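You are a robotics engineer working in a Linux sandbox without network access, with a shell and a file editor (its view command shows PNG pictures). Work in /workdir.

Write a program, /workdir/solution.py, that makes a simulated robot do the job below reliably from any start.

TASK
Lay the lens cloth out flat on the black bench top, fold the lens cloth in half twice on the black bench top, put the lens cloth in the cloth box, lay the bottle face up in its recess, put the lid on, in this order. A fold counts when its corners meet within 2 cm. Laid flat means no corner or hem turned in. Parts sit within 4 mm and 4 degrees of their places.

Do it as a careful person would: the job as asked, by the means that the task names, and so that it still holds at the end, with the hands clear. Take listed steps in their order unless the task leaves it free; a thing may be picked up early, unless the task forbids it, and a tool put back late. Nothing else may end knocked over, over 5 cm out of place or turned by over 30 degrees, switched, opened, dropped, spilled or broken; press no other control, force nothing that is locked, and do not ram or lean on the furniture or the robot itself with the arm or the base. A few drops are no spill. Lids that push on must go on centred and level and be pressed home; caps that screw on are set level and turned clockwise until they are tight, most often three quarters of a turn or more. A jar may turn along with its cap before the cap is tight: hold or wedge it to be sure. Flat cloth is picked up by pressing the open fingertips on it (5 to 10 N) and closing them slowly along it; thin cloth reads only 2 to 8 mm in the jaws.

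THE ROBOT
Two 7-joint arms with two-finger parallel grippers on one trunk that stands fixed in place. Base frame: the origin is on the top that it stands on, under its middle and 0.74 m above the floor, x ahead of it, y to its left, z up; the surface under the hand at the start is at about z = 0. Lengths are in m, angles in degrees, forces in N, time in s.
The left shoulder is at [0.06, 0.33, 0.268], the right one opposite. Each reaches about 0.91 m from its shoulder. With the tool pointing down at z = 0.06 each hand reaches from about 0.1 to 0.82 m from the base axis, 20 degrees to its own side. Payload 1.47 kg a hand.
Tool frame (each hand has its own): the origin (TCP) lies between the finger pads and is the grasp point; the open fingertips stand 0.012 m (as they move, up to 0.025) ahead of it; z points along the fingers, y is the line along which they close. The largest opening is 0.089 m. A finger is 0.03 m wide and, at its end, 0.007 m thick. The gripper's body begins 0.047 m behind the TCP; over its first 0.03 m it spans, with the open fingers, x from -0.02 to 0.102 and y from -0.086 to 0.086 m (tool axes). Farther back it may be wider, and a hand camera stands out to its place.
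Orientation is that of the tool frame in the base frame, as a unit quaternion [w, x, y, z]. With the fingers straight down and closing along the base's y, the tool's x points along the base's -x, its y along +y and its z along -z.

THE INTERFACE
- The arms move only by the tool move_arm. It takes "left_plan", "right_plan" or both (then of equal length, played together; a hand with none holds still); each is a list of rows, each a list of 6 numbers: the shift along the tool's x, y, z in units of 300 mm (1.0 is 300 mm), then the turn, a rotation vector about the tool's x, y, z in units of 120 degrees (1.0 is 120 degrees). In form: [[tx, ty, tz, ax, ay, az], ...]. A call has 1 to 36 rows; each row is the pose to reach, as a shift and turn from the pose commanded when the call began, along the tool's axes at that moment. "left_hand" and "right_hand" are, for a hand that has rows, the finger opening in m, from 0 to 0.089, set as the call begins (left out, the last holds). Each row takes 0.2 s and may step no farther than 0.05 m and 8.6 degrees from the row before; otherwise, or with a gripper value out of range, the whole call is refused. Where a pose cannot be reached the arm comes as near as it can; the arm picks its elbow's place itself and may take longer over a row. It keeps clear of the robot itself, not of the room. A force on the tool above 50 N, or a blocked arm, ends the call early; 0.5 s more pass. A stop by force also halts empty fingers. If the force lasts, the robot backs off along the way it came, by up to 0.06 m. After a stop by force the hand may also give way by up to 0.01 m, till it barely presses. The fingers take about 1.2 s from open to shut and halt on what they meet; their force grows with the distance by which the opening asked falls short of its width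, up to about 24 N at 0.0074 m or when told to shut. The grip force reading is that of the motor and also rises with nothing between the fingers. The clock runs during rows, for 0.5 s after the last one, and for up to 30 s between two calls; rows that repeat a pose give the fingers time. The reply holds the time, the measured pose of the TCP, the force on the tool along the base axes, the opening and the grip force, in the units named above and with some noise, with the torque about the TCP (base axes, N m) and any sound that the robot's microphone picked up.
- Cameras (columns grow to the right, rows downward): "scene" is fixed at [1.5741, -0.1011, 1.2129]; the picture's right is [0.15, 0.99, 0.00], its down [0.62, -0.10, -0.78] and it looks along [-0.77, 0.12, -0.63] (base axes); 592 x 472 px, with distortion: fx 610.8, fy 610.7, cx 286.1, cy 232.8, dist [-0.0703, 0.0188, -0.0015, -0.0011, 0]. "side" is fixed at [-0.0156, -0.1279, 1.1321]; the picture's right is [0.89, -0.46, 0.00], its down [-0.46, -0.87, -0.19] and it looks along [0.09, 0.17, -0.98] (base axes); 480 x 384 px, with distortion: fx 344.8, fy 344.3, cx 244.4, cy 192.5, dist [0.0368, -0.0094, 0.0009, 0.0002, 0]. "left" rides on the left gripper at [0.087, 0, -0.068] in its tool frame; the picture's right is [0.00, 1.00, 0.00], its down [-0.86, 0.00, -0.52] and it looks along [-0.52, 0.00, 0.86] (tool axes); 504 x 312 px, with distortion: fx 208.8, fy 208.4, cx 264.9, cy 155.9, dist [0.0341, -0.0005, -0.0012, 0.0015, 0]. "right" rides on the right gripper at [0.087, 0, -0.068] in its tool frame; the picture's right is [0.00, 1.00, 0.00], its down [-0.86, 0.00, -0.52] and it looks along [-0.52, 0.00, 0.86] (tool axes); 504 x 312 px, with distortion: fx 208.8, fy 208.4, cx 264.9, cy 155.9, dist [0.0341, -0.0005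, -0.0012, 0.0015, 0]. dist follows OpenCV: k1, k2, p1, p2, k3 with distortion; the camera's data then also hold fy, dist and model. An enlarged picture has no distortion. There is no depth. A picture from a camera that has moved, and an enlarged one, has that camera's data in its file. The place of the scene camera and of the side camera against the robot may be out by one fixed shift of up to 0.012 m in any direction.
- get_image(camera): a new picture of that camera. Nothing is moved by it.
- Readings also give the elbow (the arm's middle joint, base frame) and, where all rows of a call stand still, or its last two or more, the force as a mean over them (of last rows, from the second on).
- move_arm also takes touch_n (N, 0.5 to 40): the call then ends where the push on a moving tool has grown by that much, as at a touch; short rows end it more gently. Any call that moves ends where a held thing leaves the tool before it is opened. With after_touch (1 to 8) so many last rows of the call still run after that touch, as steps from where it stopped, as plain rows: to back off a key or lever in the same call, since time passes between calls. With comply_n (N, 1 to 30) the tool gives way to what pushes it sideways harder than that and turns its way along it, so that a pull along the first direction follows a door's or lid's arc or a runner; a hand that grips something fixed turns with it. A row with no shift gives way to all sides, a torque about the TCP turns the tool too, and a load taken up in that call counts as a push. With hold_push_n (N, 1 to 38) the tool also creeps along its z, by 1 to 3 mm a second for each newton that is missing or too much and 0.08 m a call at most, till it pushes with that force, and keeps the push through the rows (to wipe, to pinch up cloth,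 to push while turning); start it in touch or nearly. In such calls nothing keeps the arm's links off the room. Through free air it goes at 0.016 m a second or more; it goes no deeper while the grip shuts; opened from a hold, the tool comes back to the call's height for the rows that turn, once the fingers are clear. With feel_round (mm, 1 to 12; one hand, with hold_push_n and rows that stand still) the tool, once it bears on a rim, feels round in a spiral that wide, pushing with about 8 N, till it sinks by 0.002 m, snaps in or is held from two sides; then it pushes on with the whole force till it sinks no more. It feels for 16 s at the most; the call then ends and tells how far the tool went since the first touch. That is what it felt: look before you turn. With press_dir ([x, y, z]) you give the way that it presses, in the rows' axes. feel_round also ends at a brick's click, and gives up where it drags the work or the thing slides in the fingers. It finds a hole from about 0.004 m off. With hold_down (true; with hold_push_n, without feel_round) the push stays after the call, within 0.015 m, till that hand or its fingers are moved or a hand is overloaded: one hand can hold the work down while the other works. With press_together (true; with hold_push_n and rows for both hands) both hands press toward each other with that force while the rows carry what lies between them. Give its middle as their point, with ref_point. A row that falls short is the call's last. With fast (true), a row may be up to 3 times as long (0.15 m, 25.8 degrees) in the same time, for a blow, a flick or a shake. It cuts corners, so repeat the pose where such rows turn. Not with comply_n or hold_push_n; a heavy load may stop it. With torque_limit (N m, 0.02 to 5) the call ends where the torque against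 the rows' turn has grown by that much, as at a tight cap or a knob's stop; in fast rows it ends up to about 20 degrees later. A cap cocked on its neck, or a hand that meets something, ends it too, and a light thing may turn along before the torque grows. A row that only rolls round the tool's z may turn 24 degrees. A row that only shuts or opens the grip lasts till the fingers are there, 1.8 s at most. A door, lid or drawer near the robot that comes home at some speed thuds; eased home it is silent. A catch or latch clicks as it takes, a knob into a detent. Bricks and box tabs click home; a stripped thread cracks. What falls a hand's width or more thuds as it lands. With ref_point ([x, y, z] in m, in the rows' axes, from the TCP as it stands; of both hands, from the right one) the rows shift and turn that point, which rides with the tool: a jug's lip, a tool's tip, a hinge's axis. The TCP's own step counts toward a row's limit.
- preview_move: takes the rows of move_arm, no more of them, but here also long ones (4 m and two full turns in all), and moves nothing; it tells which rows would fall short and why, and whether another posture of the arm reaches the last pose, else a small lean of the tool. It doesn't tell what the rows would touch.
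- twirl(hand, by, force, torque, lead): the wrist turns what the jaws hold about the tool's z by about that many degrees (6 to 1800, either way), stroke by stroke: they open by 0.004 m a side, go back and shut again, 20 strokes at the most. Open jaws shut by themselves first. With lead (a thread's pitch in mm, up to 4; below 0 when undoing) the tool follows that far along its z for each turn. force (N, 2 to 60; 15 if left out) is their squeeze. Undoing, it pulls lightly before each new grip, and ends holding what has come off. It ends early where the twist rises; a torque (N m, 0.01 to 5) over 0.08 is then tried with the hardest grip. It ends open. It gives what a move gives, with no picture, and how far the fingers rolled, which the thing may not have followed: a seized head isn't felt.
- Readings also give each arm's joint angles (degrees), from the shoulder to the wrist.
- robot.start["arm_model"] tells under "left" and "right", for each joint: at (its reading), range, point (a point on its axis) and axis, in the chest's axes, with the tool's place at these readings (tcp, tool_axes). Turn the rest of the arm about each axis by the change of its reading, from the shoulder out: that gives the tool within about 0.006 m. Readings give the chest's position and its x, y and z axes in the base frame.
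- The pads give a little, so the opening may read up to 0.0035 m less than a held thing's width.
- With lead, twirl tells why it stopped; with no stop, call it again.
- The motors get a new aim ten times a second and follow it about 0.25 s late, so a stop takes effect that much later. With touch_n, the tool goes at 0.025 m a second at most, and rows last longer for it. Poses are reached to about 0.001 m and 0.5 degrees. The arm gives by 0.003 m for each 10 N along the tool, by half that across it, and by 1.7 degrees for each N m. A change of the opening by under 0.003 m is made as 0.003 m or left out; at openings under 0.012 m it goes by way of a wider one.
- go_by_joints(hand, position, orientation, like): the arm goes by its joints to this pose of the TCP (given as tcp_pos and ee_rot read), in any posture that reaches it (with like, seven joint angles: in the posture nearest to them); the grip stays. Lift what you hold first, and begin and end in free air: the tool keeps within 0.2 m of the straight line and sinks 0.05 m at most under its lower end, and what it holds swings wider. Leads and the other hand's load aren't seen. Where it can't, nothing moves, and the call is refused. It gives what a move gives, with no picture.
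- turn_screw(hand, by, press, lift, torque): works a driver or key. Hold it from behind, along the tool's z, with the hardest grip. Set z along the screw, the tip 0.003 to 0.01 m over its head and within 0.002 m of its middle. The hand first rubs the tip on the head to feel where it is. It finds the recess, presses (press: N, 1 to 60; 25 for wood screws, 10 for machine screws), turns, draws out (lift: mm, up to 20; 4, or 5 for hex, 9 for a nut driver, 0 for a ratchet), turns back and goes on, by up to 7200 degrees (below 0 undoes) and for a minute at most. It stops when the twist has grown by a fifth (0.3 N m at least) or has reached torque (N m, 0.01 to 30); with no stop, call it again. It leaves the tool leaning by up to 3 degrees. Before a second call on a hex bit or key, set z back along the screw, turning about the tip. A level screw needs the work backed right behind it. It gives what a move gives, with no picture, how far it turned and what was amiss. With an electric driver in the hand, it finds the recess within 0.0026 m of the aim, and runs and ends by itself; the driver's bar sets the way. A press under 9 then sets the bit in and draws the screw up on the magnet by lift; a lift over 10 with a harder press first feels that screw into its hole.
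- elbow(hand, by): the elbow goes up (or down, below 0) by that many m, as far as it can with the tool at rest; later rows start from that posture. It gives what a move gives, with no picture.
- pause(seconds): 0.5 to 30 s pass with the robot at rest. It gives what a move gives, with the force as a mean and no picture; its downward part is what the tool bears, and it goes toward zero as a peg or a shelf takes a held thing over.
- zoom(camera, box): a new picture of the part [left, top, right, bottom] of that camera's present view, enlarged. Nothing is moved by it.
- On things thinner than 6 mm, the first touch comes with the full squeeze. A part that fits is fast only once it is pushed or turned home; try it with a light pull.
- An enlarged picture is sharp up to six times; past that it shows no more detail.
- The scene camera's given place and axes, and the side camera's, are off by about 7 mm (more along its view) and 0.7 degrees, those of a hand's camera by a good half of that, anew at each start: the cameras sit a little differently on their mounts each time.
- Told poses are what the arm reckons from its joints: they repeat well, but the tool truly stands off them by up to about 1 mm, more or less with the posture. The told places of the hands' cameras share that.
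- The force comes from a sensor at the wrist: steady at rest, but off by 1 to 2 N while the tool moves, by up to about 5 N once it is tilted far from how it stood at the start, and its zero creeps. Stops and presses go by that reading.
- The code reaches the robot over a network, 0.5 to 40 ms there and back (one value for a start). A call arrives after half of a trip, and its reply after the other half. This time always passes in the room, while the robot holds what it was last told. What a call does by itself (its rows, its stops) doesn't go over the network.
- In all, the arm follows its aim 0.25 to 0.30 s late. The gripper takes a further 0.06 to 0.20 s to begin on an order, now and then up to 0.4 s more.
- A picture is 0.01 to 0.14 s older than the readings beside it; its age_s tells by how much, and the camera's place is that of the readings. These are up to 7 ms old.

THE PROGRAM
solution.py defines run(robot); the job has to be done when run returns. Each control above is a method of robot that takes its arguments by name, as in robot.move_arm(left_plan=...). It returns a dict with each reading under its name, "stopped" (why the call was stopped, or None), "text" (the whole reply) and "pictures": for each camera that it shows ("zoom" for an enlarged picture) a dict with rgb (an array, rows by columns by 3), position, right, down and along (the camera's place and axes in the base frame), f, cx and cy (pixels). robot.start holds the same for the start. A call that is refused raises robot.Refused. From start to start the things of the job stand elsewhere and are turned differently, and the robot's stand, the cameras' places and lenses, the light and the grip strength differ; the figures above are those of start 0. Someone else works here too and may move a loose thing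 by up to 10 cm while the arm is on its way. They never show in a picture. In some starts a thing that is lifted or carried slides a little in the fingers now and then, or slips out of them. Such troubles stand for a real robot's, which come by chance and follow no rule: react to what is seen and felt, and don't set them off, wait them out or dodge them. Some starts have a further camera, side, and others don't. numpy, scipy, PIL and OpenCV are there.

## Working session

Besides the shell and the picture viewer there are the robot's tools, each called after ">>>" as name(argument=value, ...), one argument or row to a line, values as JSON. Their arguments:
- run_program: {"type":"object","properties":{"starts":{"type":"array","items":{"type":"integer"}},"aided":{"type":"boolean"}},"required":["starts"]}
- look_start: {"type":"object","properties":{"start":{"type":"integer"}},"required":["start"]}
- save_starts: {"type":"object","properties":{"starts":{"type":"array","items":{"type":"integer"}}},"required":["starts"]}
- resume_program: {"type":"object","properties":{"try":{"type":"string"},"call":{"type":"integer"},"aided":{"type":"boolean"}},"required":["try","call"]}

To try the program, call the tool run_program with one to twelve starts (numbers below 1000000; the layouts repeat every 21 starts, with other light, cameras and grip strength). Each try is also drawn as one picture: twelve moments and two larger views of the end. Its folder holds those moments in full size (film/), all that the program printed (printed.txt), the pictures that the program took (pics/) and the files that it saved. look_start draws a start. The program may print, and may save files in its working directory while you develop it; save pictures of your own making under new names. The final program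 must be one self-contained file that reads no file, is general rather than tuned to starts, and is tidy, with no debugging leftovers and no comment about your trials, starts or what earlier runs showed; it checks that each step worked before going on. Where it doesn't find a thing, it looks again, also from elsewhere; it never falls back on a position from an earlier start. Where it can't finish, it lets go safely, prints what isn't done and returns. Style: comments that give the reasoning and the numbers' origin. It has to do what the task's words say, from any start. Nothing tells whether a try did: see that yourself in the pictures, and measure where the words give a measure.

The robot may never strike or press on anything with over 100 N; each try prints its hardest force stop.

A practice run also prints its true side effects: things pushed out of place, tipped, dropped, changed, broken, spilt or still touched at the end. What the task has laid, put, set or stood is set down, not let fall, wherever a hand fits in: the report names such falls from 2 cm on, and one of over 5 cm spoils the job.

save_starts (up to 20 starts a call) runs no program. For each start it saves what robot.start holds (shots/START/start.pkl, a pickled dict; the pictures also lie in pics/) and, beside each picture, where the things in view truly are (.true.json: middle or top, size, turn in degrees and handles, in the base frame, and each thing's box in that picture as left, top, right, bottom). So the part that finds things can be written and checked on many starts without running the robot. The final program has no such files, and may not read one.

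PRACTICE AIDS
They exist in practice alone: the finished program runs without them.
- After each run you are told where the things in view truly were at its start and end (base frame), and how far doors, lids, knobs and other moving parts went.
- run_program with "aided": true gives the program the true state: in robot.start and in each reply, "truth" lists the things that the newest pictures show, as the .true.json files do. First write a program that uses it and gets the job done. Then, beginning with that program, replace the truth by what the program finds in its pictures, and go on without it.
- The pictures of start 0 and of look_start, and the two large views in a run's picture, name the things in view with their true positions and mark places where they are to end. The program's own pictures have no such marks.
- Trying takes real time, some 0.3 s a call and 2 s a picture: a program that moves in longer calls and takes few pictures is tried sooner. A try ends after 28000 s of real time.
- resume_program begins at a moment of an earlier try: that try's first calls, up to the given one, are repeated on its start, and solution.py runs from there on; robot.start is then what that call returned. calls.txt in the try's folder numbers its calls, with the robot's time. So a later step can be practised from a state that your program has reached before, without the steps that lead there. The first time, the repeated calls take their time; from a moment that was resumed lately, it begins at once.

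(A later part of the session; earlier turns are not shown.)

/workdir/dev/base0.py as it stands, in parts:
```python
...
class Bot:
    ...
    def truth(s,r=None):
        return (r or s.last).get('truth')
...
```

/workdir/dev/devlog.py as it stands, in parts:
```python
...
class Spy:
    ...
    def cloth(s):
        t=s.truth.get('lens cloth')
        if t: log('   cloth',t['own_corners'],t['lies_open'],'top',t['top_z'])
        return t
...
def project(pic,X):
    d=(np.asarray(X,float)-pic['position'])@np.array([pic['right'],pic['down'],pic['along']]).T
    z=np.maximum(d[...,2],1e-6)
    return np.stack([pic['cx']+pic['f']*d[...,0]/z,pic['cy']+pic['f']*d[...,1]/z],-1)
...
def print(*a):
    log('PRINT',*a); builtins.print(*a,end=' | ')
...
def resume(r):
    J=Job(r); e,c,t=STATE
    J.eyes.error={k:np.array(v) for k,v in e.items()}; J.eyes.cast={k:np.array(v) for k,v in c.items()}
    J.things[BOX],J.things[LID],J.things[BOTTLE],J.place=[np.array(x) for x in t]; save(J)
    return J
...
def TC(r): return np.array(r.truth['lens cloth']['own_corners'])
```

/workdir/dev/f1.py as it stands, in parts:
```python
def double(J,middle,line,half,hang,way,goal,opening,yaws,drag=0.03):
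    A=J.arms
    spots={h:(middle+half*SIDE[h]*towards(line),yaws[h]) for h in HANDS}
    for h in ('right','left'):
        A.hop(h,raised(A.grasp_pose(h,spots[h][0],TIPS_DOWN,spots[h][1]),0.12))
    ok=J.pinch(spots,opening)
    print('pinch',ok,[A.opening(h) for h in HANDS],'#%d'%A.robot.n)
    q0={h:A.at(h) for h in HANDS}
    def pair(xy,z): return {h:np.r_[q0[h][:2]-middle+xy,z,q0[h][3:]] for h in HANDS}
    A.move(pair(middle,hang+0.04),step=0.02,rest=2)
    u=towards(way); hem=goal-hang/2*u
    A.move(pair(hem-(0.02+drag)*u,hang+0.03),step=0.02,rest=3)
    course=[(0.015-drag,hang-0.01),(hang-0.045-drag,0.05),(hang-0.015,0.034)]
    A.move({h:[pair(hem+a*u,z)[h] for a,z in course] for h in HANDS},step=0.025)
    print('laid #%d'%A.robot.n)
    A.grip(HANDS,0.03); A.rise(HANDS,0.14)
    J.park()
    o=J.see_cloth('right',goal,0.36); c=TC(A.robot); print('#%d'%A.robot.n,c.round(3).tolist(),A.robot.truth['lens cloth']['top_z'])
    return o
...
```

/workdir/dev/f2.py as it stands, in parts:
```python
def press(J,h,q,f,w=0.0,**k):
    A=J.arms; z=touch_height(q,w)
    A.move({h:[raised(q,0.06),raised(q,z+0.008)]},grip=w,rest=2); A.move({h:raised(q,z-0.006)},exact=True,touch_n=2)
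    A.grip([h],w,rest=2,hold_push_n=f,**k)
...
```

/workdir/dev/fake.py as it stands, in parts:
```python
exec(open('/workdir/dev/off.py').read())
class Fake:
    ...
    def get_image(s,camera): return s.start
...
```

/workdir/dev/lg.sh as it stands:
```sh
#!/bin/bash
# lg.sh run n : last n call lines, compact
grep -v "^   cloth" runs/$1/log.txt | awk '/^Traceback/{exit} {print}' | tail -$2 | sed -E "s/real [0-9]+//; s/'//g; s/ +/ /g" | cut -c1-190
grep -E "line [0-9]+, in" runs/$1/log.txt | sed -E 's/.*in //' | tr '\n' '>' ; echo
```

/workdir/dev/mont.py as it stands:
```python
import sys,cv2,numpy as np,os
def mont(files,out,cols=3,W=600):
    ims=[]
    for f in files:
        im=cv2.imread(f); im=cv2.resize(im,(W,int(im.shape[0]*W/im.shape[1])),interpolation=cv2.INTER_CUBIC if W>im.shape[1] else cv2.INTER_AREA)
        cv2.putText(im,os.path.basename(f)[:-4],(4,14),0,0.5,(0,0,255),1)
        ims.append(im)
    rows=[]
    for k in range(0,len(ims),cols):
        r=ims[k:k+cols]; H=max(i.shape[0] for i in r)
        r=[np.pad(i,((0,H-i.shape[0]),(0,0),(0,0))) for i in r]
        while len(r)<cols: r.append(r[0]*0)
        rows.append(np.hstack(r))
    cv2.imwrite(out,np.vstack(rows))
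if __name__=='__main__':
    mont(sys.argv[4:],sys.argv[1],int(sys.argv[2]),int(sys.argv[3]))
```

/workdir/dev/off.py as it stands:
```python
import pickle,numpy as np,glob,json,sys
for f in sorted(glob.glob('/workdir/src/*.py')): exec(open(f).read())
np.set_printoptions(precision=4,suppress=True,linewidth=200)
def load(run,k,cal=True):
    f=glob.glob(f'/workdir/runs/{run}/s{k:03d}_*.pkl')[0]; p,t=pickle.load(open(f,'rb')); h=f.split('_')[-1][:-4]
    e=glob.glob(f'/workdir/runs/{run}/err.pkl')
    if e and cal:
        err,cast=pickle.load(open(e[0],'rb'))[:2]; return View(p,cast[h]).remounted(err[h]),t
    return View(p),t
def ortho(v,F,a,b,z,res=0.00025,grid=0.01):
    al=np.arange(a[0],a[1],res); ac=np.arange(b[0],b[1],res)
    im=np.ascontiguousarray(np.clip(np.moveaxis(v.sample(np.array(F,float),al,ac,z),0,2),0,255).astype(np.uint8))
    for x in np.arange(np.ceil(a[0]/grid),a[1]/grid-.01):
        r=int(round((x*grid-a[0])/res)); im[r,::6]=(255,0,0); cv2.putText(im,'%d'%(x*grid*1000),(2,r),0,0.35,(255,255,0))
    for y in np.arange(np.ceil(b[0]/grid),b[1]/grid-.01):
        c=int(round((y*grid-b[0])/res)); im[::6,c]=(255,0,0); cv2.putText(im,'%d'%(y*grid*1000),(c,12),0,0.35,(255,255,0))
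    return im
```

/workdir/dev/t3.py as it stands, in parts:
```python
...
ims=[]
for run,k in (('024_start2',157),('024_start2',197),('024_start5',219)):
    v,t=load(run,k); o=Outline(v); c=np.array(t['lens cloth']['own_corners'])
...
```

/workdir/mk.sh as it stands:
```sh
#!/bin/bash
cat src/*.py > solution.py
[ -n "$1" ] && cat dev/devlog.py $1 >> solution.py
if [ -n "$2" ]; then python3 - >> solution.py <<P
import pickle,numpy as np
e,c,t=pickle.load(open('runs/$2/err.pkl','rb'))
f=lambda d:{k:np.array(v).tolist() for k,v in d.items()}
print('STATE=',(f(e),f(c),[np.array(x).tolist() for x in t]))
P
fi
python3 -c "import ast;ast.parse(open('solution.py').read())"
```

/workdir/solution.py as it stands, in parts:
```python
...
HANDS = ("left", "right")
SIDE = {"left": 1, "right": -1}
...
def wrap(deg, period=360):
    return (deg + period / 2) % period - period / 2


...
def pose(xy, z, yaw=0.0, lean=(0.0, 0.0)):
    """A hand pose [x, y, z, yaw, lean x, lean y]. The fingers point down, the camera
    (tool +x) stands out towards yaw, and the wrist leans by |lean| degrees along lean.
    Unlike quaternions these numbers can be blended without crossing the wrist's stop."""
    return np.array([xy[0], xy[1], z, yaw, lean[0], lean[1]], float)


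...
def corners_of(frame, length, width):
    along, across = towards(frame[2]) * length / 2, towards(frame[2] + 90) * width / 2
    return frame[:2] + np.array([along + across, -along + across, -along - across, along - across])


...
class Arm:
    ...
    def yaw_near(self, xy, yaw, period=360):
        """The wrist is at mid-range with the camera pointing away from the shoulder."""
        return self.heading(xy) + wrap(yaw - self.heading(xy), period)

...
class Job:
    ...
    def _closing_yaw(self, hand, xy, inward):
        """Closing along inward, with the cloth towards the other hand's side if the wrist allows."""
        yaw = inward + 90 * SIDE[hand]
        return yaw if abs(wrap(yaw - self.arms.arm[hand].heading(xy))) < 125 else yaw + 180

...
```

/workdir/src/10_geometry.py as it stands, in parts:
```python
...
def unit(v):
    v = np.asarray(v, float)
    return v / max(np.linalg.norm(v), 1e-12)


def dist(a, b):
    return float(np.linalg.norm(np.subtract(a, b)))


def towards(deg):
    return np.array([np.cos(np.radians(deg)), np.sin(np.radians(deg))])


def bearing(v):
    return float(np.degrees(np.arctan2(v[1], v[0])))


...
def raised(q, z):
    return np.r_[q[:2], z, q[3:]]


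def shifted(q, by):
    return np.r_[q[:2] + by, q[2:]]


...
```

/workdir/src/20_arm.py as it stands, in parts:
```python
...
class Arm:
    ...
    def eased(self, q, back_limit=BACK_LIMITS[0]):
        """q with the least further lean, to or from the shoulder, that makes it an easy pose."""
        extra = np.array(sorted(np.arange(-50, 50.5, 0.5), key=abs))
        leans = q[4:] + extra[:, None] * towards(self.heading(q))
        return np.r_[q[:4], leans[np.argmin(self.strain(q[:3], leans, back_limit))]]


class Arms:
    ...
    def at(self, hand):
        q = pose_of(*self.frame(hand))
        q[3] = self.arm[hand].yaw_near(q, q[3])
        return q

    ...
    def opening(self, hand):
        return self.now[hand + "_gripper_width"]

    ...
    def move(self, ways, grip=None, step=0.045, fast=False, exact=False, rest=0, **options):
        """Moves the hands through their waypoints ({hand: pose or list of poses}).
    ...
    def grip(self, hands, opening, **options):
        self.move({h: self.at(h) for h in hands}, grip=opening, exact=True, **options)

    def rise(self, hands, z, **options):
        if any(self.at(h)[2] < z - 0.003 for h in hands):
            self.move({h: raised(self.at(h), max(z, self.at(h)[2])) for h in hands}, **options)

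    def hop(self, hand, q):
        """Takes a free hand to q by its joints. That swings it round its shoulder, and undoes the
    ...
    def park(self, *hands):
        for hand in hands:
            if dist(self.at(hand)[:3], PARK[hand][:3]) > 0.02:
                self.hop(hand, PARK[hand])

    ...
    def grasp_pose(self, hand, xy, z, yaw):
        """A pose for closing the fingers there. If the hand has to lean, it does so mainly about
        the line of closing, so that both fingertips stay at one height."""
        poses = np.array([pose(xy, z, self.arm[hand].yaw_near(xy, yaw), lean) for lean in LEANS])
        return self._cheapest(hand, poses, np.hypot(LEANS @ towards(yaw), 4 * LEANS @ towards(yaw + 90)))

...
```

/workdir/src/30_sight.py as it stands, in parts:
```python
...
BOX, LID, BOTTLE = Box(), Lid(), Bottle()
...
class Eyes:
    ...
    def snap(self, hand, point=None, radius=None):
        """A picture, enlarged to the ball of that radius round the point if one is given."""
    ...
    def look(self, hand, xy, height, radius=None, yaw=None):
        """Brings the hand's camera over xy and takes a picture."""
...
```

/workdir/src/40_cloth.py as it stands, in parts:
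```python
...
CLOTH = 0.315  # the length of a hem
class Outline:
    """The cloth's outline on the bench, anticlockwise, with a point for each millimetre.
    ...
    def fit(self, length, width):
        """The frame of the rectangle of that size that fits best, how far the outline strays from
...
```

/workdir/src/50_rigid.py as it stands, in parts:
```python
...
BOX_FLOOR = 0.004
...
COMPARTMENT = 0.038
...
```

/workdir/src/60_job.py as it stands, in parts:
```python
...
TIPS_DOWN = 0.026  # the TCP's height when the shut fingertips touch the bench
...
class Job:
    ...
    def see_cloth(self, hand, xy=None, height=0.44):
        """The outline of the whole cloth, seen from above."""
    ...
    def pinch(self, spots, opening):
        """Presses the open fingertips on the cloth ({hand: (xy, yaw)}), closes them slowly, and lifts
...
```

View /tmp/m.png

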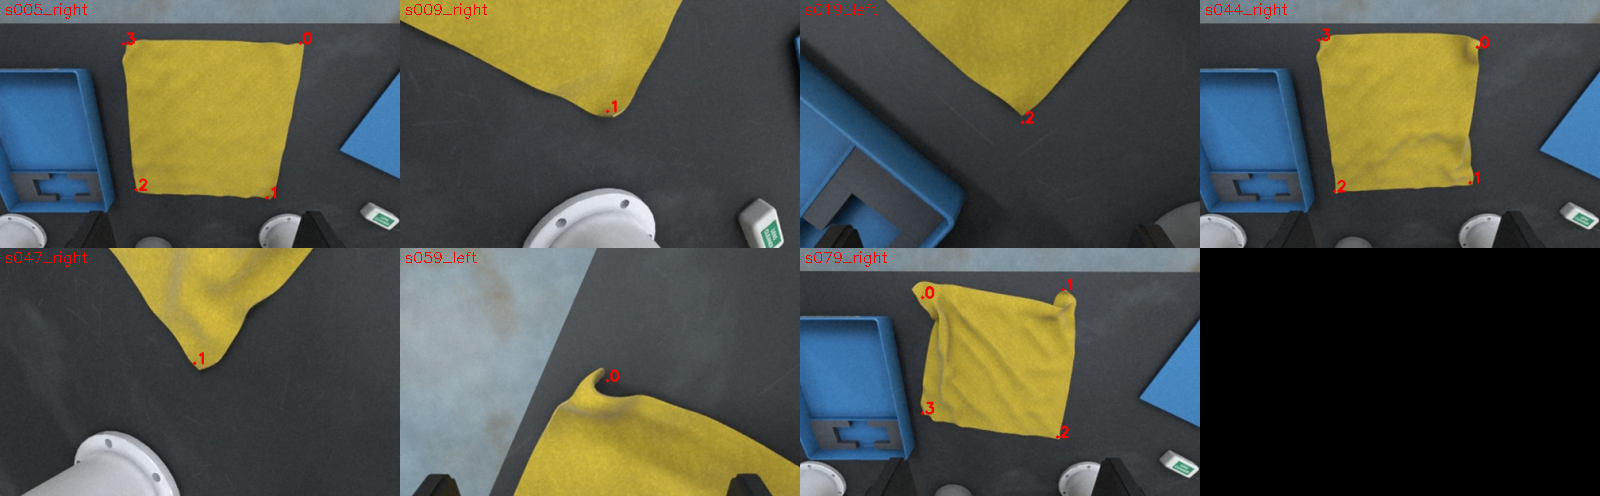

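```bash
cd /workdir; cat >> dev/lib7.py <<'E'
def rep(r,tag):
    c=TC(r); m=(c[0,:2]+c[2,:2])/2
    print(tag,'#%d'%r.n,'z',(c[:,2]*1000).round().astype(int),[int(1000*dist(c[i,:2],c[(i+1)%4,:2])) for i in range(4)],'d02',int(1000*dist(c[0,:2],c[2,:2])),'s',[int(222.7-1000*dist(c[i,:2],m)) for i in (1,3)],'top',r.truth['lens cloth']['top_z'],r.truth['lens cloth']['lies_open'])
E
cat dev/lib7.py > dev/f2.py; cat >> dev/f2.py <<'E'
def main(r):
    J=resume(r); A=J.arms; E=J.eyes
    J.park(); o=J.see_cloth('right'); rep(r,'state'); J.park()
    for i,h in ((3,'left'),(1,'right')):
        J.park()
        for bite,op in ((0.03,0.04),(0.022,0.032)):
            c=TC(r); u=unit(c[i,:2]-c[:,:2].mean(0)); out=bearing(u); yaw=out if i==3 else out+180
            def show(tag):
                A.rise([h],0.12); A.grip([h],0.06); E.snap(h,np.r_[c[i,:2],0],0.07); rep(r,tag)
            p=c[i,:2]+0.008*u*(bite==0.03)-bite*u
            A.hop(h,A.arm[h].eased(raised(A.grasp_pose(h,p,TIPS_DOWN,yaw),0.12)))
            print(J.pinch({h:(p,yaw)},op),A.opening(h))
            q=A.at(h); A.move({h:raised(q,0.02)},exact=True,touch_n=3); A.grip([h],0.0,rest=1,hold_push_n=5); A.grip([h],op+0.006,hold_push_n=5); show('c%d %g'%(i,bite))
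E
./mk.sh dev/f2.py 029_start18
```

```text
(no output)
```

>>> resume_program(
  try="029_start18",
  call=311,
  aided=true,
)

```text
start 18: the program ran to its end; ended at 646 s after 67 calls; force stops 0; side effects: none; picture: runs/036_start18/film.png
truly, at the start (base frame, m): lens cloth middle [0.24, -0.124, 0.023], its own corners [[0.287, -0.181, 0.001], [0.214, -0.128, 0.003], [0.146, -0.018, 0.001], [0.293, -0.092, 0.005]], 21% lying open; black bench top top [0.165, -0.17, 0.0], turned 90.0 degrees; cloth box top [0.343, 0.18, 0.004], turned 90.0 degrees; cleaner bottle middle [0.119, -0.55, 0.014], turned -118.0 degrees; box lid middle [0.33, -0.578, 0.019], turned 156.0 degrees; cloth box middle [0.305, 0.18, 0.025], turned 90.0 degrees
truly, at the end (base frame, m): lens cloth middle [0.331, -0.14, 0.002], its own corners [[0.474, -0.305, 0.001], [0.178, -0.278, 0.012], [0.186, 0.019, 0.001], [0.486, -0.003, 0.012]], 98% lying open; black bench top top [0.165, -0.17, 0.0], turned 90.0 degrees; cloth box top [0.343, 0.18, 0.004], turned 90.0 degrees; cleaner bottle middle [0.119, -0.55, 0.014], turned -118.0 degrees; box lid middle [0.33, -0.578, 0.019], turned 156.0 degrees; yellow test lead middle [0.373, 0.586, 0.003]; yellow lead plug middle [0.253, 0.564, 0.006], turned 90.0 degrees; yellow lead plug middle [0.253, 0.608, 0.006], turned 90.0 degrees; white test lead middle [0.373, 0.696, 0.003]; white lead plug middle [0.253, 0.674, 0.006], turned 90.0 degrees; cloth box middle [0.305, 0.18, 0.025], turned 90.0 degrees; white lead plug middle [0.253, 0.718, 0.006], turned 90.0 degrees
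state #5 z [ 1 20  1  9] [308, 295, 297, 303] d02 437 s [15, 17] top 0.02 0.98 | False 0.0 | c3 0.03 #20 z [ 1 19  1 12] [308, 299, 291, 291] d02 433 s [9, 28] top 0.019 0.97 | False 0.0 | c3 0.022 #34 z [ 1 19  1 12] [308, 300, 293, 289] d02 433 s [8, 28] top 0.019 0.97 | True 0.002 | c1 0.03 #51 z [ 1 16  1 12] [290, 297, 299, 302] d02 432 s [23, 13] top 0.016 0.96 | True 0.0016 | c1 0.022 #67 z [ 1 12  1 12] [297, 297, 300, 302] d02 433 s [19, 13] top 0.012 0.98 |
```

```bash
cd /workdir; python3 dev/mont.py /tmp/m.png 4 400 $(ls runs/036_start18/s0*.png | tail -4)
```

```text
(no output)
```

View /tmp/m.png

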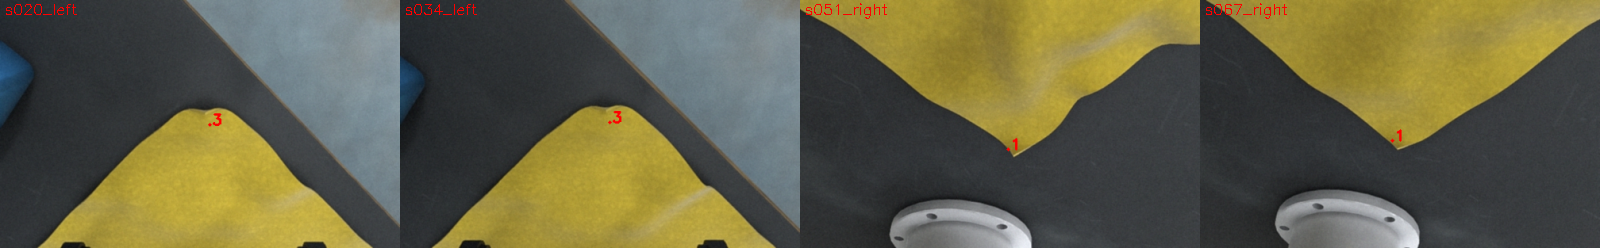

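```bash
cd /workdir; cat > /tmp/a.py <<'E'
exec(open('/workdir/dev/off.py').read())
ims=[]
for run,k in (('024_start2',157),('029_start18',311),('024_start5',219),('024_start3',239)):
    v,t=load(run,k); c=np.array(t['lens cloth']['own_corners']); o=Outline(v); f,_,g=o.fit(CLOTH,CLOTH)
    if not ims: print(t['lens cloth'])
    im=ortho(v,f,(-0.18,0.18),(-0.18,0.18),0.002,res=0.0005,grid=0.1575)
    R=np.c_[towards(f[2]),towards(f[2]+90)]
    for i,p in enumerate((c[:,:2]-f[:2])@R):
        u=(int((p[1]+.18)/.0005),int((p[0]+.18)/.0005)); cv2.circle(im,u,3,(0,0,255),-1); cv2.putText(im,'%d z%d'%(i,c[i,2]*1000),(u[0]-30,u[1]+(25 if u[1]<300 else -15)),0,0.6,(0,0,255),2)
    ims.append(im[:,:,::-1])
cv2.imwrite('/tmp/m.png',np.vstack([np.hstack(ims[:2]),np.hstack(ims[2:])]))
E
python3 /tmp/a.py
```

```text
{'name': 'lens cloth', 'centre': [0.347, 0.046, 0.001], 'corners': [[0.185, 0.201, 0.001], [0.202, -0.104, 0.005], [0.506, -0.108, 0.005], [0.496, 0.196, 0.001]], 'top_z': 0.012, 'own_corners': [[0.185, 0.201, 0.001], [0.202, -0.104, 0.005], [0.506, -0.108, 0.005], [0.496, 0.196, 0.001]], 'lies_open': 1.0}
```

View /tmp/m.png

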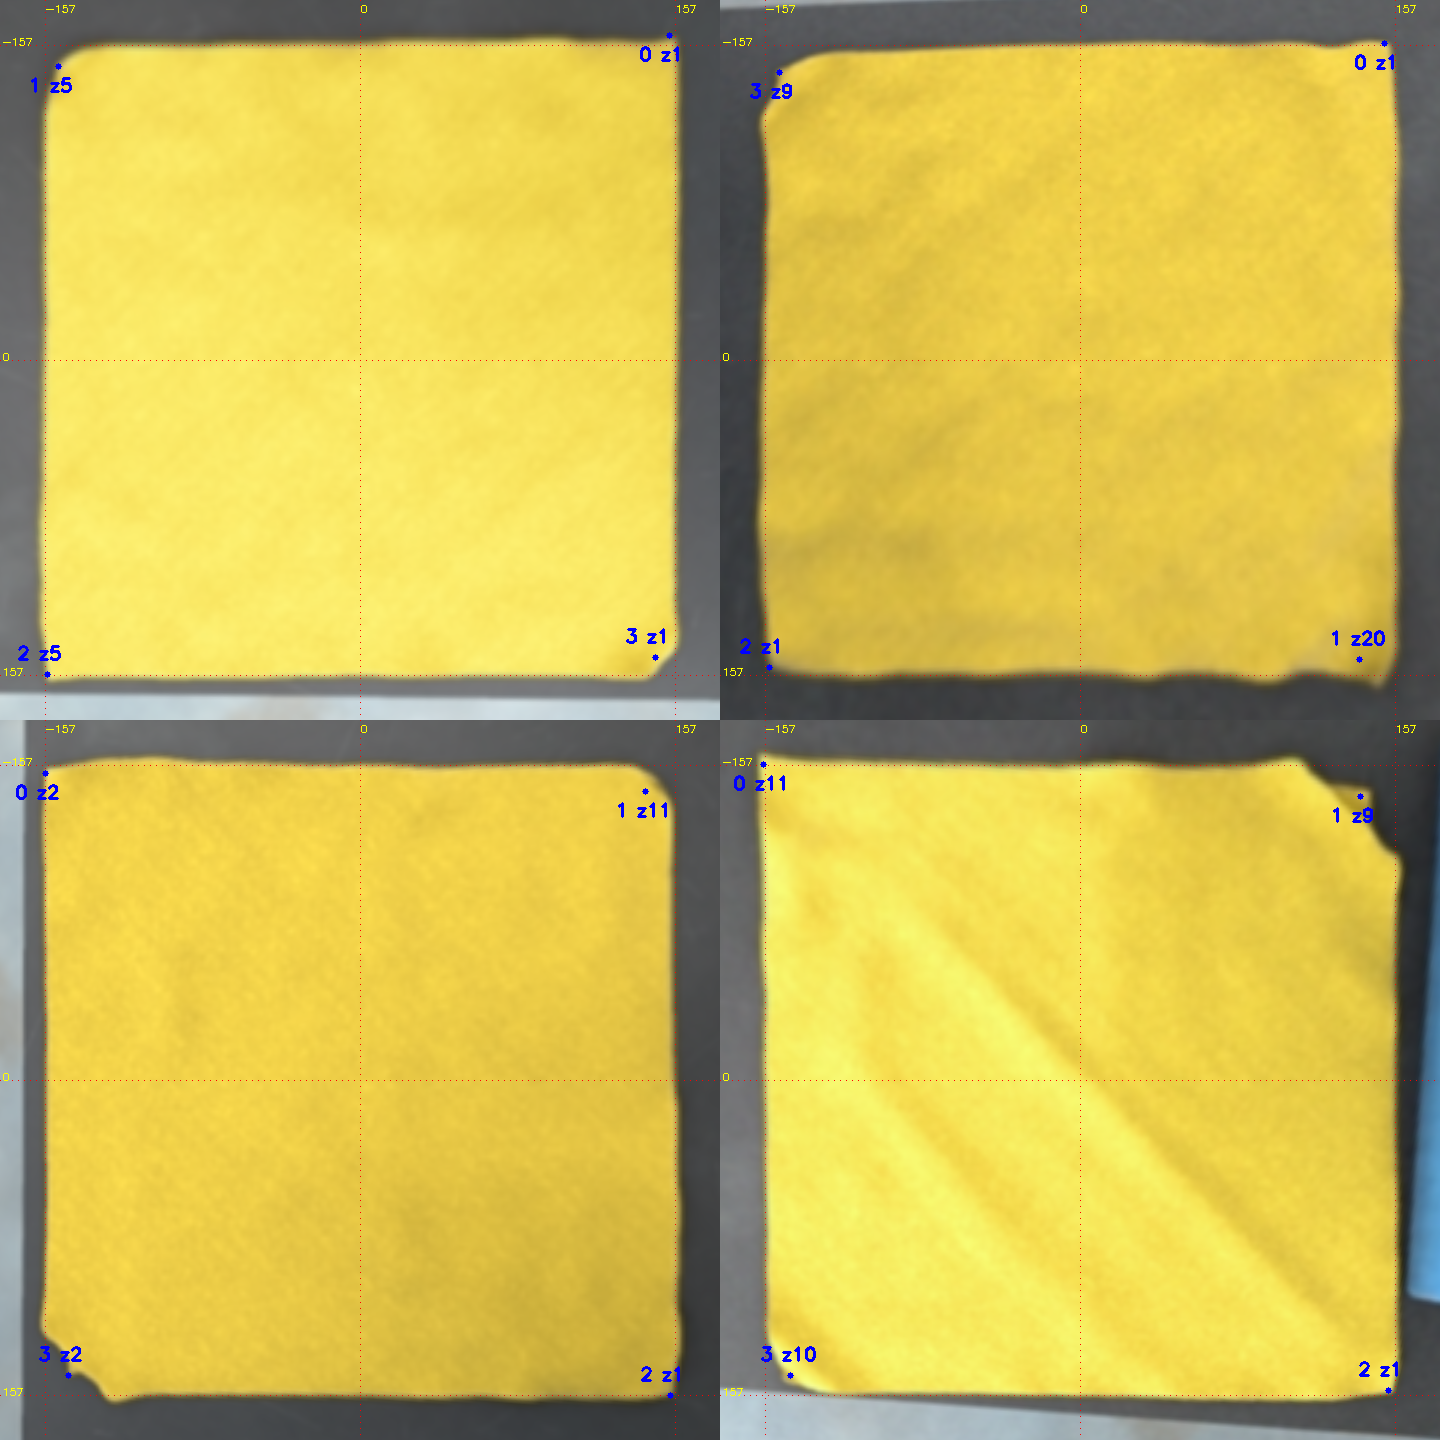

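```bash
cd /workdir; python3 - <<'E'
import pickle
print(pickle.load(open('runs/024_start2/err.pkl','rb'))[2])
E
sed -n '1,/return o/p' dev/f1.py > dev/lib9.py
python3 - <<'E'
s=open('/workdir/dev/lib9.py').read()
s=s.replace("def double(J,middle,line,half,hang,way,goal,opening,yaws,drag=0.03):","def double(J,middle,line,half,hang,way,goal,opening,yaws,drag=0.03,splay=0):")
s=s.replace("""    for h in ('right','left'):
        A.hop(h,raised(A.grasp_pose(h,spots[h][0],TIPS_DOWN,spots[h][1]),0.12))
    ok=J.pinch(spots,opening)""","""    P={h:pose(spots[h][0],TIPS_DOWN,A.arm[h].yaw_near(*spots[h]),splay*SIDE[h]*towards(line)) if splay else A.grasp_pose(h,spots[h][0],TIPS_DOWN,spots[h][1]) for h in HANDS}
    for h in ('right','left'):
        A.hop(h,raised(P[h],0.12))
    g=A.grasp_pose; A.grasp_pose=lambda h,*a:P[h]
    ok=J.pinch(spots,opening); A.grasp_pose=g""")
s=s.replace("print('#%d'%A.robot.n,c.round(3).tolist(),A.robot.truth['lens cloth']['top_z'])","print('#%d'%A.robot.n,(c*1000).round().astype(int).tolist(),A.robot.truth['lens cloth']['top_z'])")
open('/workdir/dev/lib9.py','w').write(s)
E
cat dev/lib7.py dev/lib9.py > dev/f2.py; cat >> dev/f2.py <<'E'
def main(r):
    J=resume(r); A=J.arms; E=J.eyes
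    J.park(); o=J.see_cloth('right'); rep(r,'state'); J.park()
    f,stray,gaps=o.fit(CLOTH,CLOTH); K=corners_of(f,CLOTH,CLOTH)
    for i,h in ((3,'left'),(1,'right')):
        J.park()
        c=TC(r); k=K[np.argmin(np.linalg.norm(K-c[i,:2],axis=1))]; u=unit(k-f[:2])
        for d,op in ((0.04,0.07),(0.025,0.05)):
            p=k-d*u; q=A.grasp_pose(h,p,TIPS_DOWN,J._closing_yaw(h,p,bearing(-u)))
            if d==0.04: A.hop(h,raised(q,0.12))
            press(J,h,q,5); A.grip([h],op,hold_push_n=5)
            A.rise([h],0.12); E.snap(h,np.r_[k,0],0.07); rep(r,'c%d %g'%(i,d))
    J.park(); o=J.see_cloth('right'); f,stray,gaps=o.fit(CLOTH,CLOTH); print(f,stray,gaps)
    line=wrap(f[2],90); A.park('right')
    goal=np.array([0.3425,0.0])
    o=double(J,f[:2],line,CLOTH/2-0.02,CLOTH/2,line-90,goal,0.04,dict(left=line,right=line))
    f,stray,gaps=o.fit(CLOTH,CLOTH/2); print(f,stray,gaps)
    line=wrap(f[2],180)+90; A.park('right')
    o=double(J,f[:2],line,0.055,CLOTH/2,line-90,np.array([0.40,0.0]),0.06,dict(left=line,right=line-180),splay=12)
    f,stray,gaps=o.fit(CLOTH/2,CLOTH/2); print(f,stray,gaps)
E
./mk.sh dev/f2.py 024_start2; tail -1 solution.py | cut -c1-100
```

```text
(array([ 0.30503747,  0.37991671, -0.15849022]), array([  0.33333376,  -0.40766029, 176.68351439]), array([ 2.30346666e-02, -2.06730192e-01, -9.31610791e+01]), array([0.348, 0.04 ]))
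STATE= ({'left': [-0.0015699402053411346, 0.0038378393220257967, -0.005885308737504873, 0.0025568102
```

>>> resume_program(
  try="024_start2",
  call=157,
  aided=true,
)

```text
start 2: the program ran to its end; ended at 398 s after 80 calls; force stops 0; side effects: none; picture: runs/037_start2/film.png
truly, at the start (base frame, m): lens cloth middle [0.244, 0.02, 0.02], its own corners [[0.269, -0.047, 0.001], [0.246, 0.034, 0.001], [0.214, 0.162, 0.001], [0.307, 0.046, 0.001]], 20% lying open; black bench top top [0.165, 0.03, 0.0], turned 90.0 degrees; cloth box top [0.343, 0.38, 0.004], turned 90.0 degrees; cleaner bottle middle [0.023, -0.206, 0.014], turned -93.0 degrees; box lid middle [0.331, -0.409, 0.019], turned 87.0 degrees; cloth box middle [0.305, 0.38, 0.025], turned 90.0 degrees
truly, at the end (base frame, m): lens cloth middle [0.409, -0.009, 0.006], its own corners [[0.321, 0.057, 0.004], [0.319, 0.042, 0.006], [0.324, 0.049, 0.001], [0.359, 0.071, 0.01]], 27% lying open; black bench top top [0.165, 0.03, 0.0], turned 90.0 degrees; cloth box top [0.343, 0.38, 0.004], turned 90.0 degrees; cleaner bottle middle [0.023, -0.206, 0.014], turned -93.0 degrees; box lid middle [0.331, -0.409, 0.019], turned 87.0 degrees; cloth box middle [0.305, 0.38, 0.025], turned 90.0 degrees; yellow test lead middle [0.373, 0.786, 0.003]; yellow lead plug middle [0.253, 0.764, 0.006], turned 90.0 degrees
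state #5 z [1 5 5 1] [305, 304, 304, 311] d02 445 s [14, 10] top 0.012 1.0 | c3 0.04 #13 z [1 5 5 1] [306, 304, 312, 317] d02 446 s [14, 1] top 0.011 0.98 | c3 0.025 #19 z [1 5 5 1] [307, 304, 309, 314] d02 446 s [13, 5] top 0.011 0.98 | c1 0.04 #27 z [1 8 5 1] [311, 312, 310, 316] d02 445 s [4, 2] top 0.011 0.98 | c1 0.025 #33 z [1 8 5 1] [313, 313, 310, 316] d02 446 s [3, 3] top 0.01 1.0 | [ 0.339  0.037 89.94 ] 0.0027719523518122124 [0.    0.001 0.002 0.003] | pinch True [0.0028, 0.0028] #49 | laid #52 | #60 [[180, 80, 5], [188, 76, 5], [501, 71, 1], [497, 77, 1]] 0.014 | [  0.341   0.002 179.339] 0.006099226080400505 [0.003 0.001 0.002 0.001] | pinch False [0.0121, 0.004] #70 | laid #73 | #80 [[321, 57, 4], [319, 42, 6], [324, 49, 1], [359, 71, 10]] 0.035 | [ 0.41  -0.01   5.395] 0.013220557827540363 [0.001 0.001 0.004 0.   ] |
```

```bash
cd /workdir; python3 dev/mont.py /tmp/m.png 4 400 runs/037_start2/s0*.png
```

```text
(no output)
```

View /tmp/m.png

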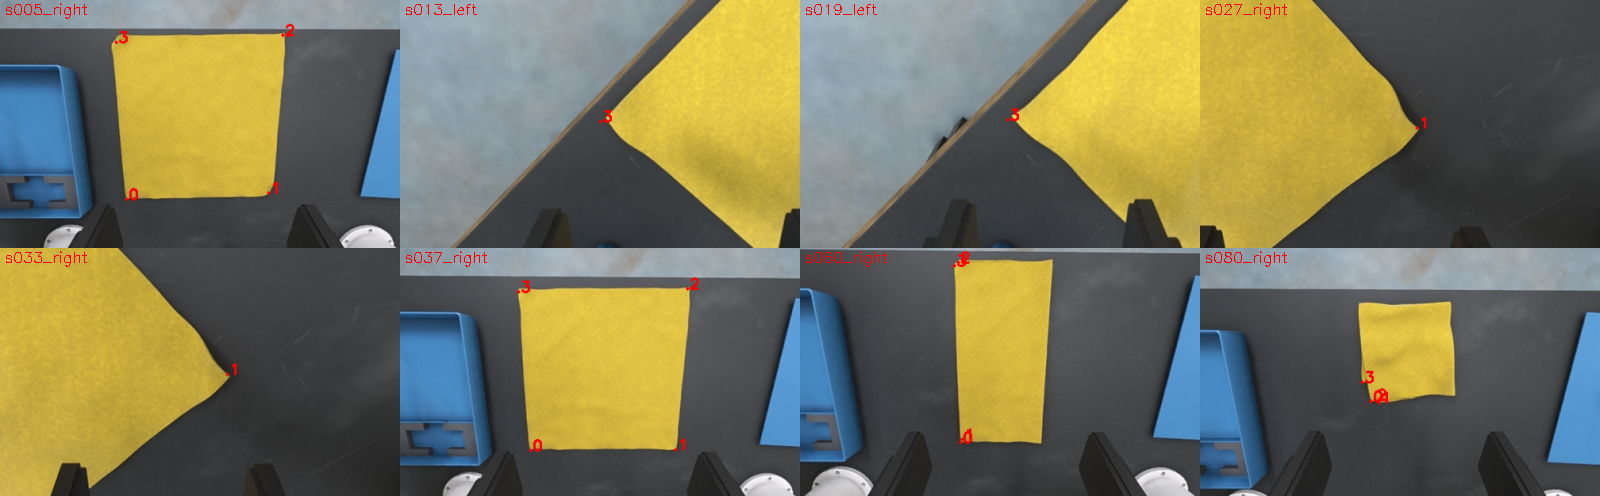

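```bash
cd /workdir; dev/lg.sh 037_start2 75 | sed -n '1,48p' | sed -E 's/ j \[.*//'
```

```text
[#53 348s ] move_arm {left_plan: 1, right_plan: 1, left_hand: 0.03, right_hand: 0.03}
 left [ 0.48 -0.064 0.034 -0.229 -0.115 -0.344] F [-0.3, -0.6, -0.6] w 0.0295 0.1
 right [ 0.205 -0.063 0.034 -0. -0.458 -0.458] F [0.3, -0.2, 0.2] w 0.0295 0.0
[#54 349s ] move_arm {left_plan: 3, right_plan: 3}
 left [ 0.48 -0.063 0.141 -0.229 -0.115 0. ] F [-0.3, -0.8, -0.6] w 0.0295 0.1
 right [ 0.204 -0.063 0.14 -0. -0.458 -0.458] F [0.3, -0.2, 0.2] w 0.0295 0.0
[#55 352s ] go_by_joints {}
 right [ 0.355 -0.537 0.16 -34.804 -0.144 -0.075] F [0.0, 0.2, 0.0] w 0.0295 0.1
[#56 353s ] go_by_joints {}
 right [ 0.42 -0.45 0.26 0.115 -0.229 0.114] F [0.3, 0.2, 0.3] w 0.0295 0.0
[#57 355s ] go_by_joints {}
 left [ 0.419 0.45 0.26 0.115 -0.114 -0.115] F [-0.4, -0.8, -0.7] w 0.0295 0.1
[#58 358s ] go_by_joints {}
 right [ 0.306 0. 0.269 0.232 -18.059 0.078] F [0.2, 0.0, -0.1] w 0.0295 0.0
[#59 359s ] move_arm {right_plan: 1, right_hand: 0.089}
 right [ 0.306 0. 0.269 0.232 -18.059 0.078] F [0.5, -0.2, -0.3] w 0.0887 0.0
[#60 359s ] zoom {camera: right, box: [118, 0, 410, 268]}
PRINT #60 [[180, 80, 5], [188, 76, 5], [501, 71, 1], [497, 77, 1]] 0.014
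PRINT [ 0.341 0.002 179.339] 0.006099226080400505 [0.003 0.001 0.002 0.001]
[#61 362s ] go_by_joints {}
 right [ 0.42 -0.451 0.26 -0.115 -0.115 0. ] F [0.4, 0.1, -0.1] w 0.0887 0.0
[#62 365s ] go_by_joints {}
 right [ 0.341 -0.053 0.12 -90.57 0.023 -11.768] F [-0.4, -0.6, 0.8] w 0.0887 0.2
[#63 368s ] go_by_joints {}
 left [ 0.342 0.057 0.12 89.267 0.239 12.008] F [-0.1, -0.7, -0.7] w 0.0295 0.0
[#64 369s ] move_arm {left_plan: 3, right_plan: 3, left_hand: 0.06, right_hand: 0.06}
 left [ 0.343 0.057 0.04 89.185 0.41 12.015] F [-0.2, -1.0, -0.7] w 0.0595 0.0
 right [ 0.341 -0.053 0.04 -90.489 -0.295 -11.936] F [0.0, 0.0, 0.7] w 0.0595 0.0
[#65 371s ] move_arm {left_plan: 1, right_plan: 1, touch_n: 4}
 left [ 0.342 0.057 0.026 89.593 -0.121 11.688] F [-0.2, -0.9, 1.5] w 0.0601 0.2
 right [ 0.341 -0.053 0.026 -90.815 -0.249 -12.177] F [0.1, 0.0, 1.3] w 0.0595 0.1
 !! ["stopped in row 1 (left hand): the force on the tool changed by as much as was asked; the commanded pose now lies on the rows line, as far along as the tool got"]
[#66 372s ] move_arm {left_plan: 3, right_plan: 3, hold_push_n: 8, left_hand: 0.06, right_hand: 0.06}
 left [ 0.343 0.056 0.026 89.674 -0.047 11.938] F [-0.5, 1.2, 7.0] w 0.0605 2.8
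 right [ 0.342 -0.052 0.026 -90.815 -0.33 -12.096] F [-1.0, -1.6, 7.7] w 0.0601 1.1
[#67 374s ] move_arm {left_plan: 1, right_plan: 1, hold_push_n: 8, left_hand: 0.03, right_hand: 0.03}
 left [ 0.344 0.055 0.03 89.674 -0.128 12.18 ] F [-0.2, -1.9, 7.7] w 0.0301 0.6
 right [ 0.342 -0.052 0.029 -90.733 -0.402 -12.168] F [-0.1, 1.0, 8.2] w 0.0291 0.4
[#68 375s ] move_arm {left_plan: 1, right_plan: 1, hold_push_n: 8, left_hand: 0.014, right_hand: 0.014}
 left [ 0.343 0.056 0.03 89.185 -0.156 12.261] F [-2.0, -1.6, 8.3] w 0.0139 4.1
 right [ 0.342 -0.052 0.03 -90.652 -0.393 -12.016] F [-1.3, -1.1, 9.6] w 0.0121 1.5
[#69 377s ] move_arm {left_plan: 1, right_plan: 1, hold_push_n: 8, left_hand: 0.0, right_hand: 0.0}
 left [ 0.343 0.055 0.03 89.674 -0.209 12.26 ] F [-2.6, -1.4, 11.3] w 0.0121 21.4
 right [ 0.343 -0.051 0.029 -90.815 -0.496 -12.739] F [0.2, 0.9, 8.1] w 0.004 28.1
[#70 378s ] move_arm {left_plan: 1, right_plan: 1}
 left [ 0.341 0.056 0.045 89.511 -0.11 12.18 ] F [-0.4, -4.0, -0.6] w 0.0121 21.2
 right [ 0.341 -0.052 0.046 -90.733 -0.321 -12.088] F [-0.1, 3.3, -0.1] w 0.004 28.3
PRINT pinch False [0.0121, 0.004] #70
```

```bash
cd /workdir; python3 -c "
import cv2
a=cv2.imread('runs/037_start2/s080_right.png'); print(a.shape); h,w=a.shape[:2]
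a=cv2.resize(a[int(.15*h):int(.7*h),int(.33*w):int(.7*w)],None,fx=3,fy=3,interpolation=cv2.INTER_CUBIC); cv2.imwrite('/tmp/m.png',a)"; sed -n '215,222p' runs/037_start2/calls.txt; ls runs/037_start2/film
```

```text
(313, 504, 3)
215 357.5 s go_by_joints
216 359.0 s move_arm
217 359.0 s zoom
218 361.5 s go_by_joints
219 364.9 s go_by_joints
220 368.2 s go_by_joints
221 369.4 s move_arm
222 370.8 s move_arm
00_0s.png
01_25s.png
02_46s.png
03_73s.png
04_98s.png
05_119s.png
06_148s.png
07_183s.png
08_232s.png
09_287s.png
10_338s.png
11_398s.png
```

```bash
cd /workdir; cat >> dev/lib9.py <<'E'
def side(r,p,rad=0.14,tag=None):
    pic=r.start['pictures']['scene'] if 'scene' in r.start['pictures'] else r.get_image(camera='scene')['pictures']['scene']
    u=project(pic,p); d=pic['f']*rad/dist(pic['position'],p)
    r.zoom(camera='scene',box=[int(u[0]-d),int(u[1]-d),int(u[0]+d),int(u[1]+d)])
def box_in(J,f,out,bite=0.02,opening=0.05):
    A=J.arms; h='left'; r=A.robot; J.park()
    p=f[:2]+(CLOTH/4-bite)*towards(out); yaw=out+90
    A.hop(h,raised(A.grasp_pose(h,p,TIPS_DOWN,yaw),0.12))
    print('pinch',J.pinch({h:(p,yaw)},opening),A.opening(h),'#%d'%r.n)
    q=A.at(h); A.move({h:[shifted(raised(q,0.17),-0.1*towards(out)),shifted(raised(q,0.25),-0.1*towards(out))]},step=0.02,rest=2); side(r,A.at(h)[:3]-[0,0,0.08])
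    B=J.things[BOX]; m=B[:2]+COMPARTMENT*towards(B[2]); way=B[2]-90; u=towards(way); hang=CLOTH/2
    P=lambda a,z:pose(m+a*u,z+BOX_FLOOR,B[2])
    A.move({h:P(-0.07,0.25)},step=0.02,rest=3); del J.things[BOX]
    A.move({h:[P(-0.088,hang+0.03)]},step=0.015,rest=2)
    A.move({h:[P(-0.065,hang-0.005),P(0.025,0.058),P(0.06,0.04)]},step=0.02)
    print('laid #%d'%r.n)
    A.grip([h],0.03); A.rise([h],0.14); J.things[BOX]=B
    J.eyes.look(h,m,0.3,0.13,0); print((TC(r)*1000).round().astype(int).tolist(),r.truth['lens cloth']['top_z'],m)
E
python3 - <<'E'
s=open('/workdir/dev/lib9.py').read()
s=s.replace("    u=towards(way); hem=","    side(A.robot,np.r_[middle,0.1])\n    u=towards(way); hem=")
open('/workdir/dev/lib9.py','w').write(s)
E
cat dev/lib7.py dev/lib9.py > dev/f2.py; cat >> dev/f2.py <<'E'
def main(r):
    J=resume(r); A=J.arms; E=J.eyes
    o=J.see_cloth('right',np.array([0.34,0]),0.36)
    f,stray,gaps=o.fit(CLOTH,CLOTH/2); print(f,stray,gaps)
    line=wrap(f[2],180)+90; A.park('right')
    o=double(J,f[:2],line,0.055,CLOTH/2,line-90,np.array([0.40,0.0]),0.04,dict(left=line,right=line-180),splay=12)
    f,stray,gaps=o.fit(CLOTH/2,CLOTH/2); print(f,stray,gaps)
    box_in(J,f,wrap(f[2],90))
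E
./mk.sh dev/f2.py 024_start2
```

```text
(no output)
```

>>> resume_program(
  try="037_start2",
  call=217,
  aided=true,
)

```text
start 2: the program ran to its end; ended at 445 s after 48 calls; force stops 0; side effects: none; picture: runs/038_start2/film.png
truly, at the start (base frame, m): lens cloth middle [0.244, 0.02, 0.02], its own corners [[0.269, -0.047, 0.001], [0.246, 0.034, 0.001], [0.214, 0.162, 0.001], [0.307, 0.046, 0.001]], 20% lying open; black bench top top [0.165, 0.03, 0.0], turned 90.0 degrees; cloth box top [0.343, 0.38, 0.004], turned 90.0 degrees; cleaner bottle middle [0.023, -0.206, 0.014], turned -93.0 degrees; box lid middle [0.331, -0.409, 0.019], turned 87.0 degrees; cloth box middle [0.305, 0.38, 0.025], turned 90.0 degrees
truly, at the end (base frame, m): lens cloth middle [0.336, 0.374, 0.011], its own corners [[0.382, 0.459, 0.005], [0.366, 0.467, 0.009], [0.411, 0.456, 0.014], [0.402, 0.431, 0.005]], 26% lying open; black bench top top [0.165, 0.03, 0.0], turned 90.0 degrees; cloth box top [0.343, 0.38, 0.004], turned 90.0 degrees; cleaner bottle middle [0.023, -0.206, 0.014], turned -93.0 degrees; box lid middle [0.331, -0.409, 0.019], turned 87.0 degrees; cloth box middle [0.305, 0.38, 0.025], turned 90.0 degrees; yellow lead plug middle [0.253, 0.764, 0.006], turned 90.0 degrees; yellow test lead middle [0.373, 0.786, 0.003]
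[  0.342   0.001 179.363] 0.0063187760315375485 [0.003 0.001 0.002 0.001] | pinch True [0.0037, 0.0025] #16 | laid #21 | #28 [[321, 75, 3], [324, 67, 3], [329, 83, 8], [352, 85, 7]] 0.02 | [ 0.4   -0.    86.333] 0.009761283861619174 [0.002 0.001 0.004 0.001] | pinch True 0.0031 #37 | laid #43 | [[382, 459, 5], [366, 467, 9], [411, 456, 14], [402, 431, 5]] 0.034 [0.343 0.38 ] |
```

```bash
cd /workdir; python3 dev/mont.py /tmp/m.png 4 400 $(ls runs/038_start2/s0*.png | tail -n +2)
```

```text
(no output)
```

View /tmp/m.png

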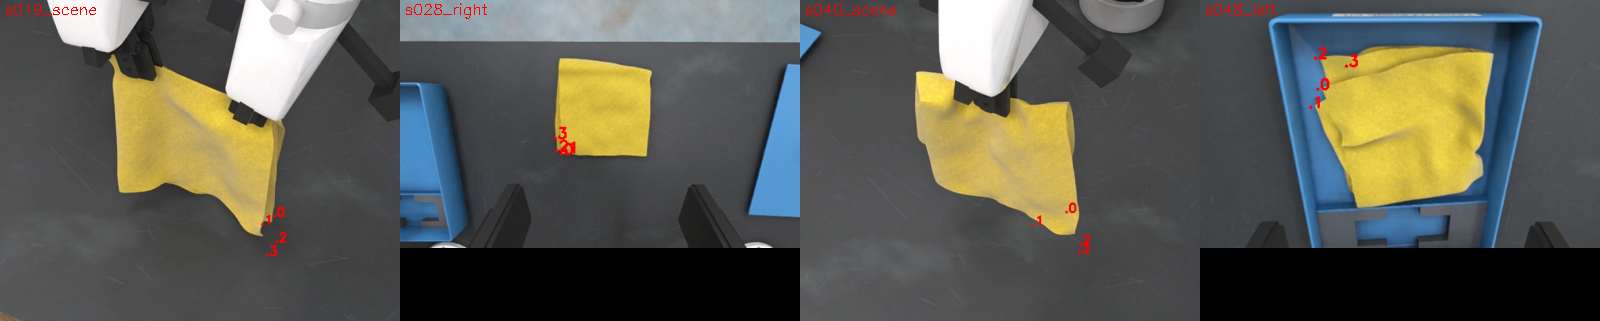

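```bash
cd /workdir; cat >> dev/lib9.py <<'E'
def box_in2(J,f,out,bite=0.045,opening=0.07):
    A=J.arms; h='left'; r=A.robot; J.park()
    p=f[:2]+(CLOTH/4-bite)*towards(out); yaw=out+90
    A.hop(h,raised(A.grasp_pose(h,p,TIPS_DOWN,yaw),0.12))
    print('pinch',J.pinch({h:(p,yaw)},opening),A.opening(h),'#%d'%r.n)
    wing=CLOTH/2-bite-opening/2
    q=A.at(h); A.move({h:[raised(q,wing+0.1)]},step=0.015,rest=2); side(r,A.at(h)[:3]-[0,0,0.06],0.11)
    B=J.things[BOX]; m=B[:2]+COMPARTMENT*towards(B[2]); way=B[2]-90; u=towards(way)
    P=lambda a,z:pose(m+a*u,z+BOX_FLOOR,B[2])
    A.move({h:P(-0.05,wing+0.1)},step=0.02,rest=2); del J.things[BOX]
    A.move({h:[P(-0.085,wing+0.045)]},step=0.015,rest=1)
    end=-CLOTH/4+wing
    A.move({h:[P(-0.068,wing+0.018),P(end-0.012,0.048),P(end,0.04)]},step=0.012)
    print('laid #%d'%r.n)
    A.move({h:P(end,0.02)},exact=True,touch_n=3)
    q=A.at(h); A.move({h:shifted(q,opening/2*u)},exact=True,step=0.0075,grip=opening,hold_push_n=4)
    A.rise([h],0.14); J.things[BOX]=B
    J.eyes.look(h,m,0.3,0.13,0); print((TC(r)*1000).round().astype(int).tolist(),r.truth['lens cloth']['top_z'],m)
E
cat dev/lib7.py dev/lib9.py > dev/f2.py; cat >> dev/f2.py <<'E'
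def main(r):
    J=resume(r); A=J.arms; E=J.eyes
    o=J.see_cloth('right',np.array([0.34,0]),0.36)
    f,stray,gaps=o.fit(CLOTH,CLOTH/2); print(f,stray,gaps)
    line=wrap(f[2],180)+90; A.park('right')
    o=double(J,f[:2],line,0.055,CLOTH/2,line-90,np.array([0.42,0.0]),0.04,dict(left=line,right=line-180),splay=12,drag=0.08)
    f,stray,gaps=o.fit(CLOTH/2,CLOTH/2); print(f,stray,gaps)
    box_in2(J,f,wrap(f[2],90))
E
./mk.sh dev/f2.py 024_start2
```

```text
(no output)
```

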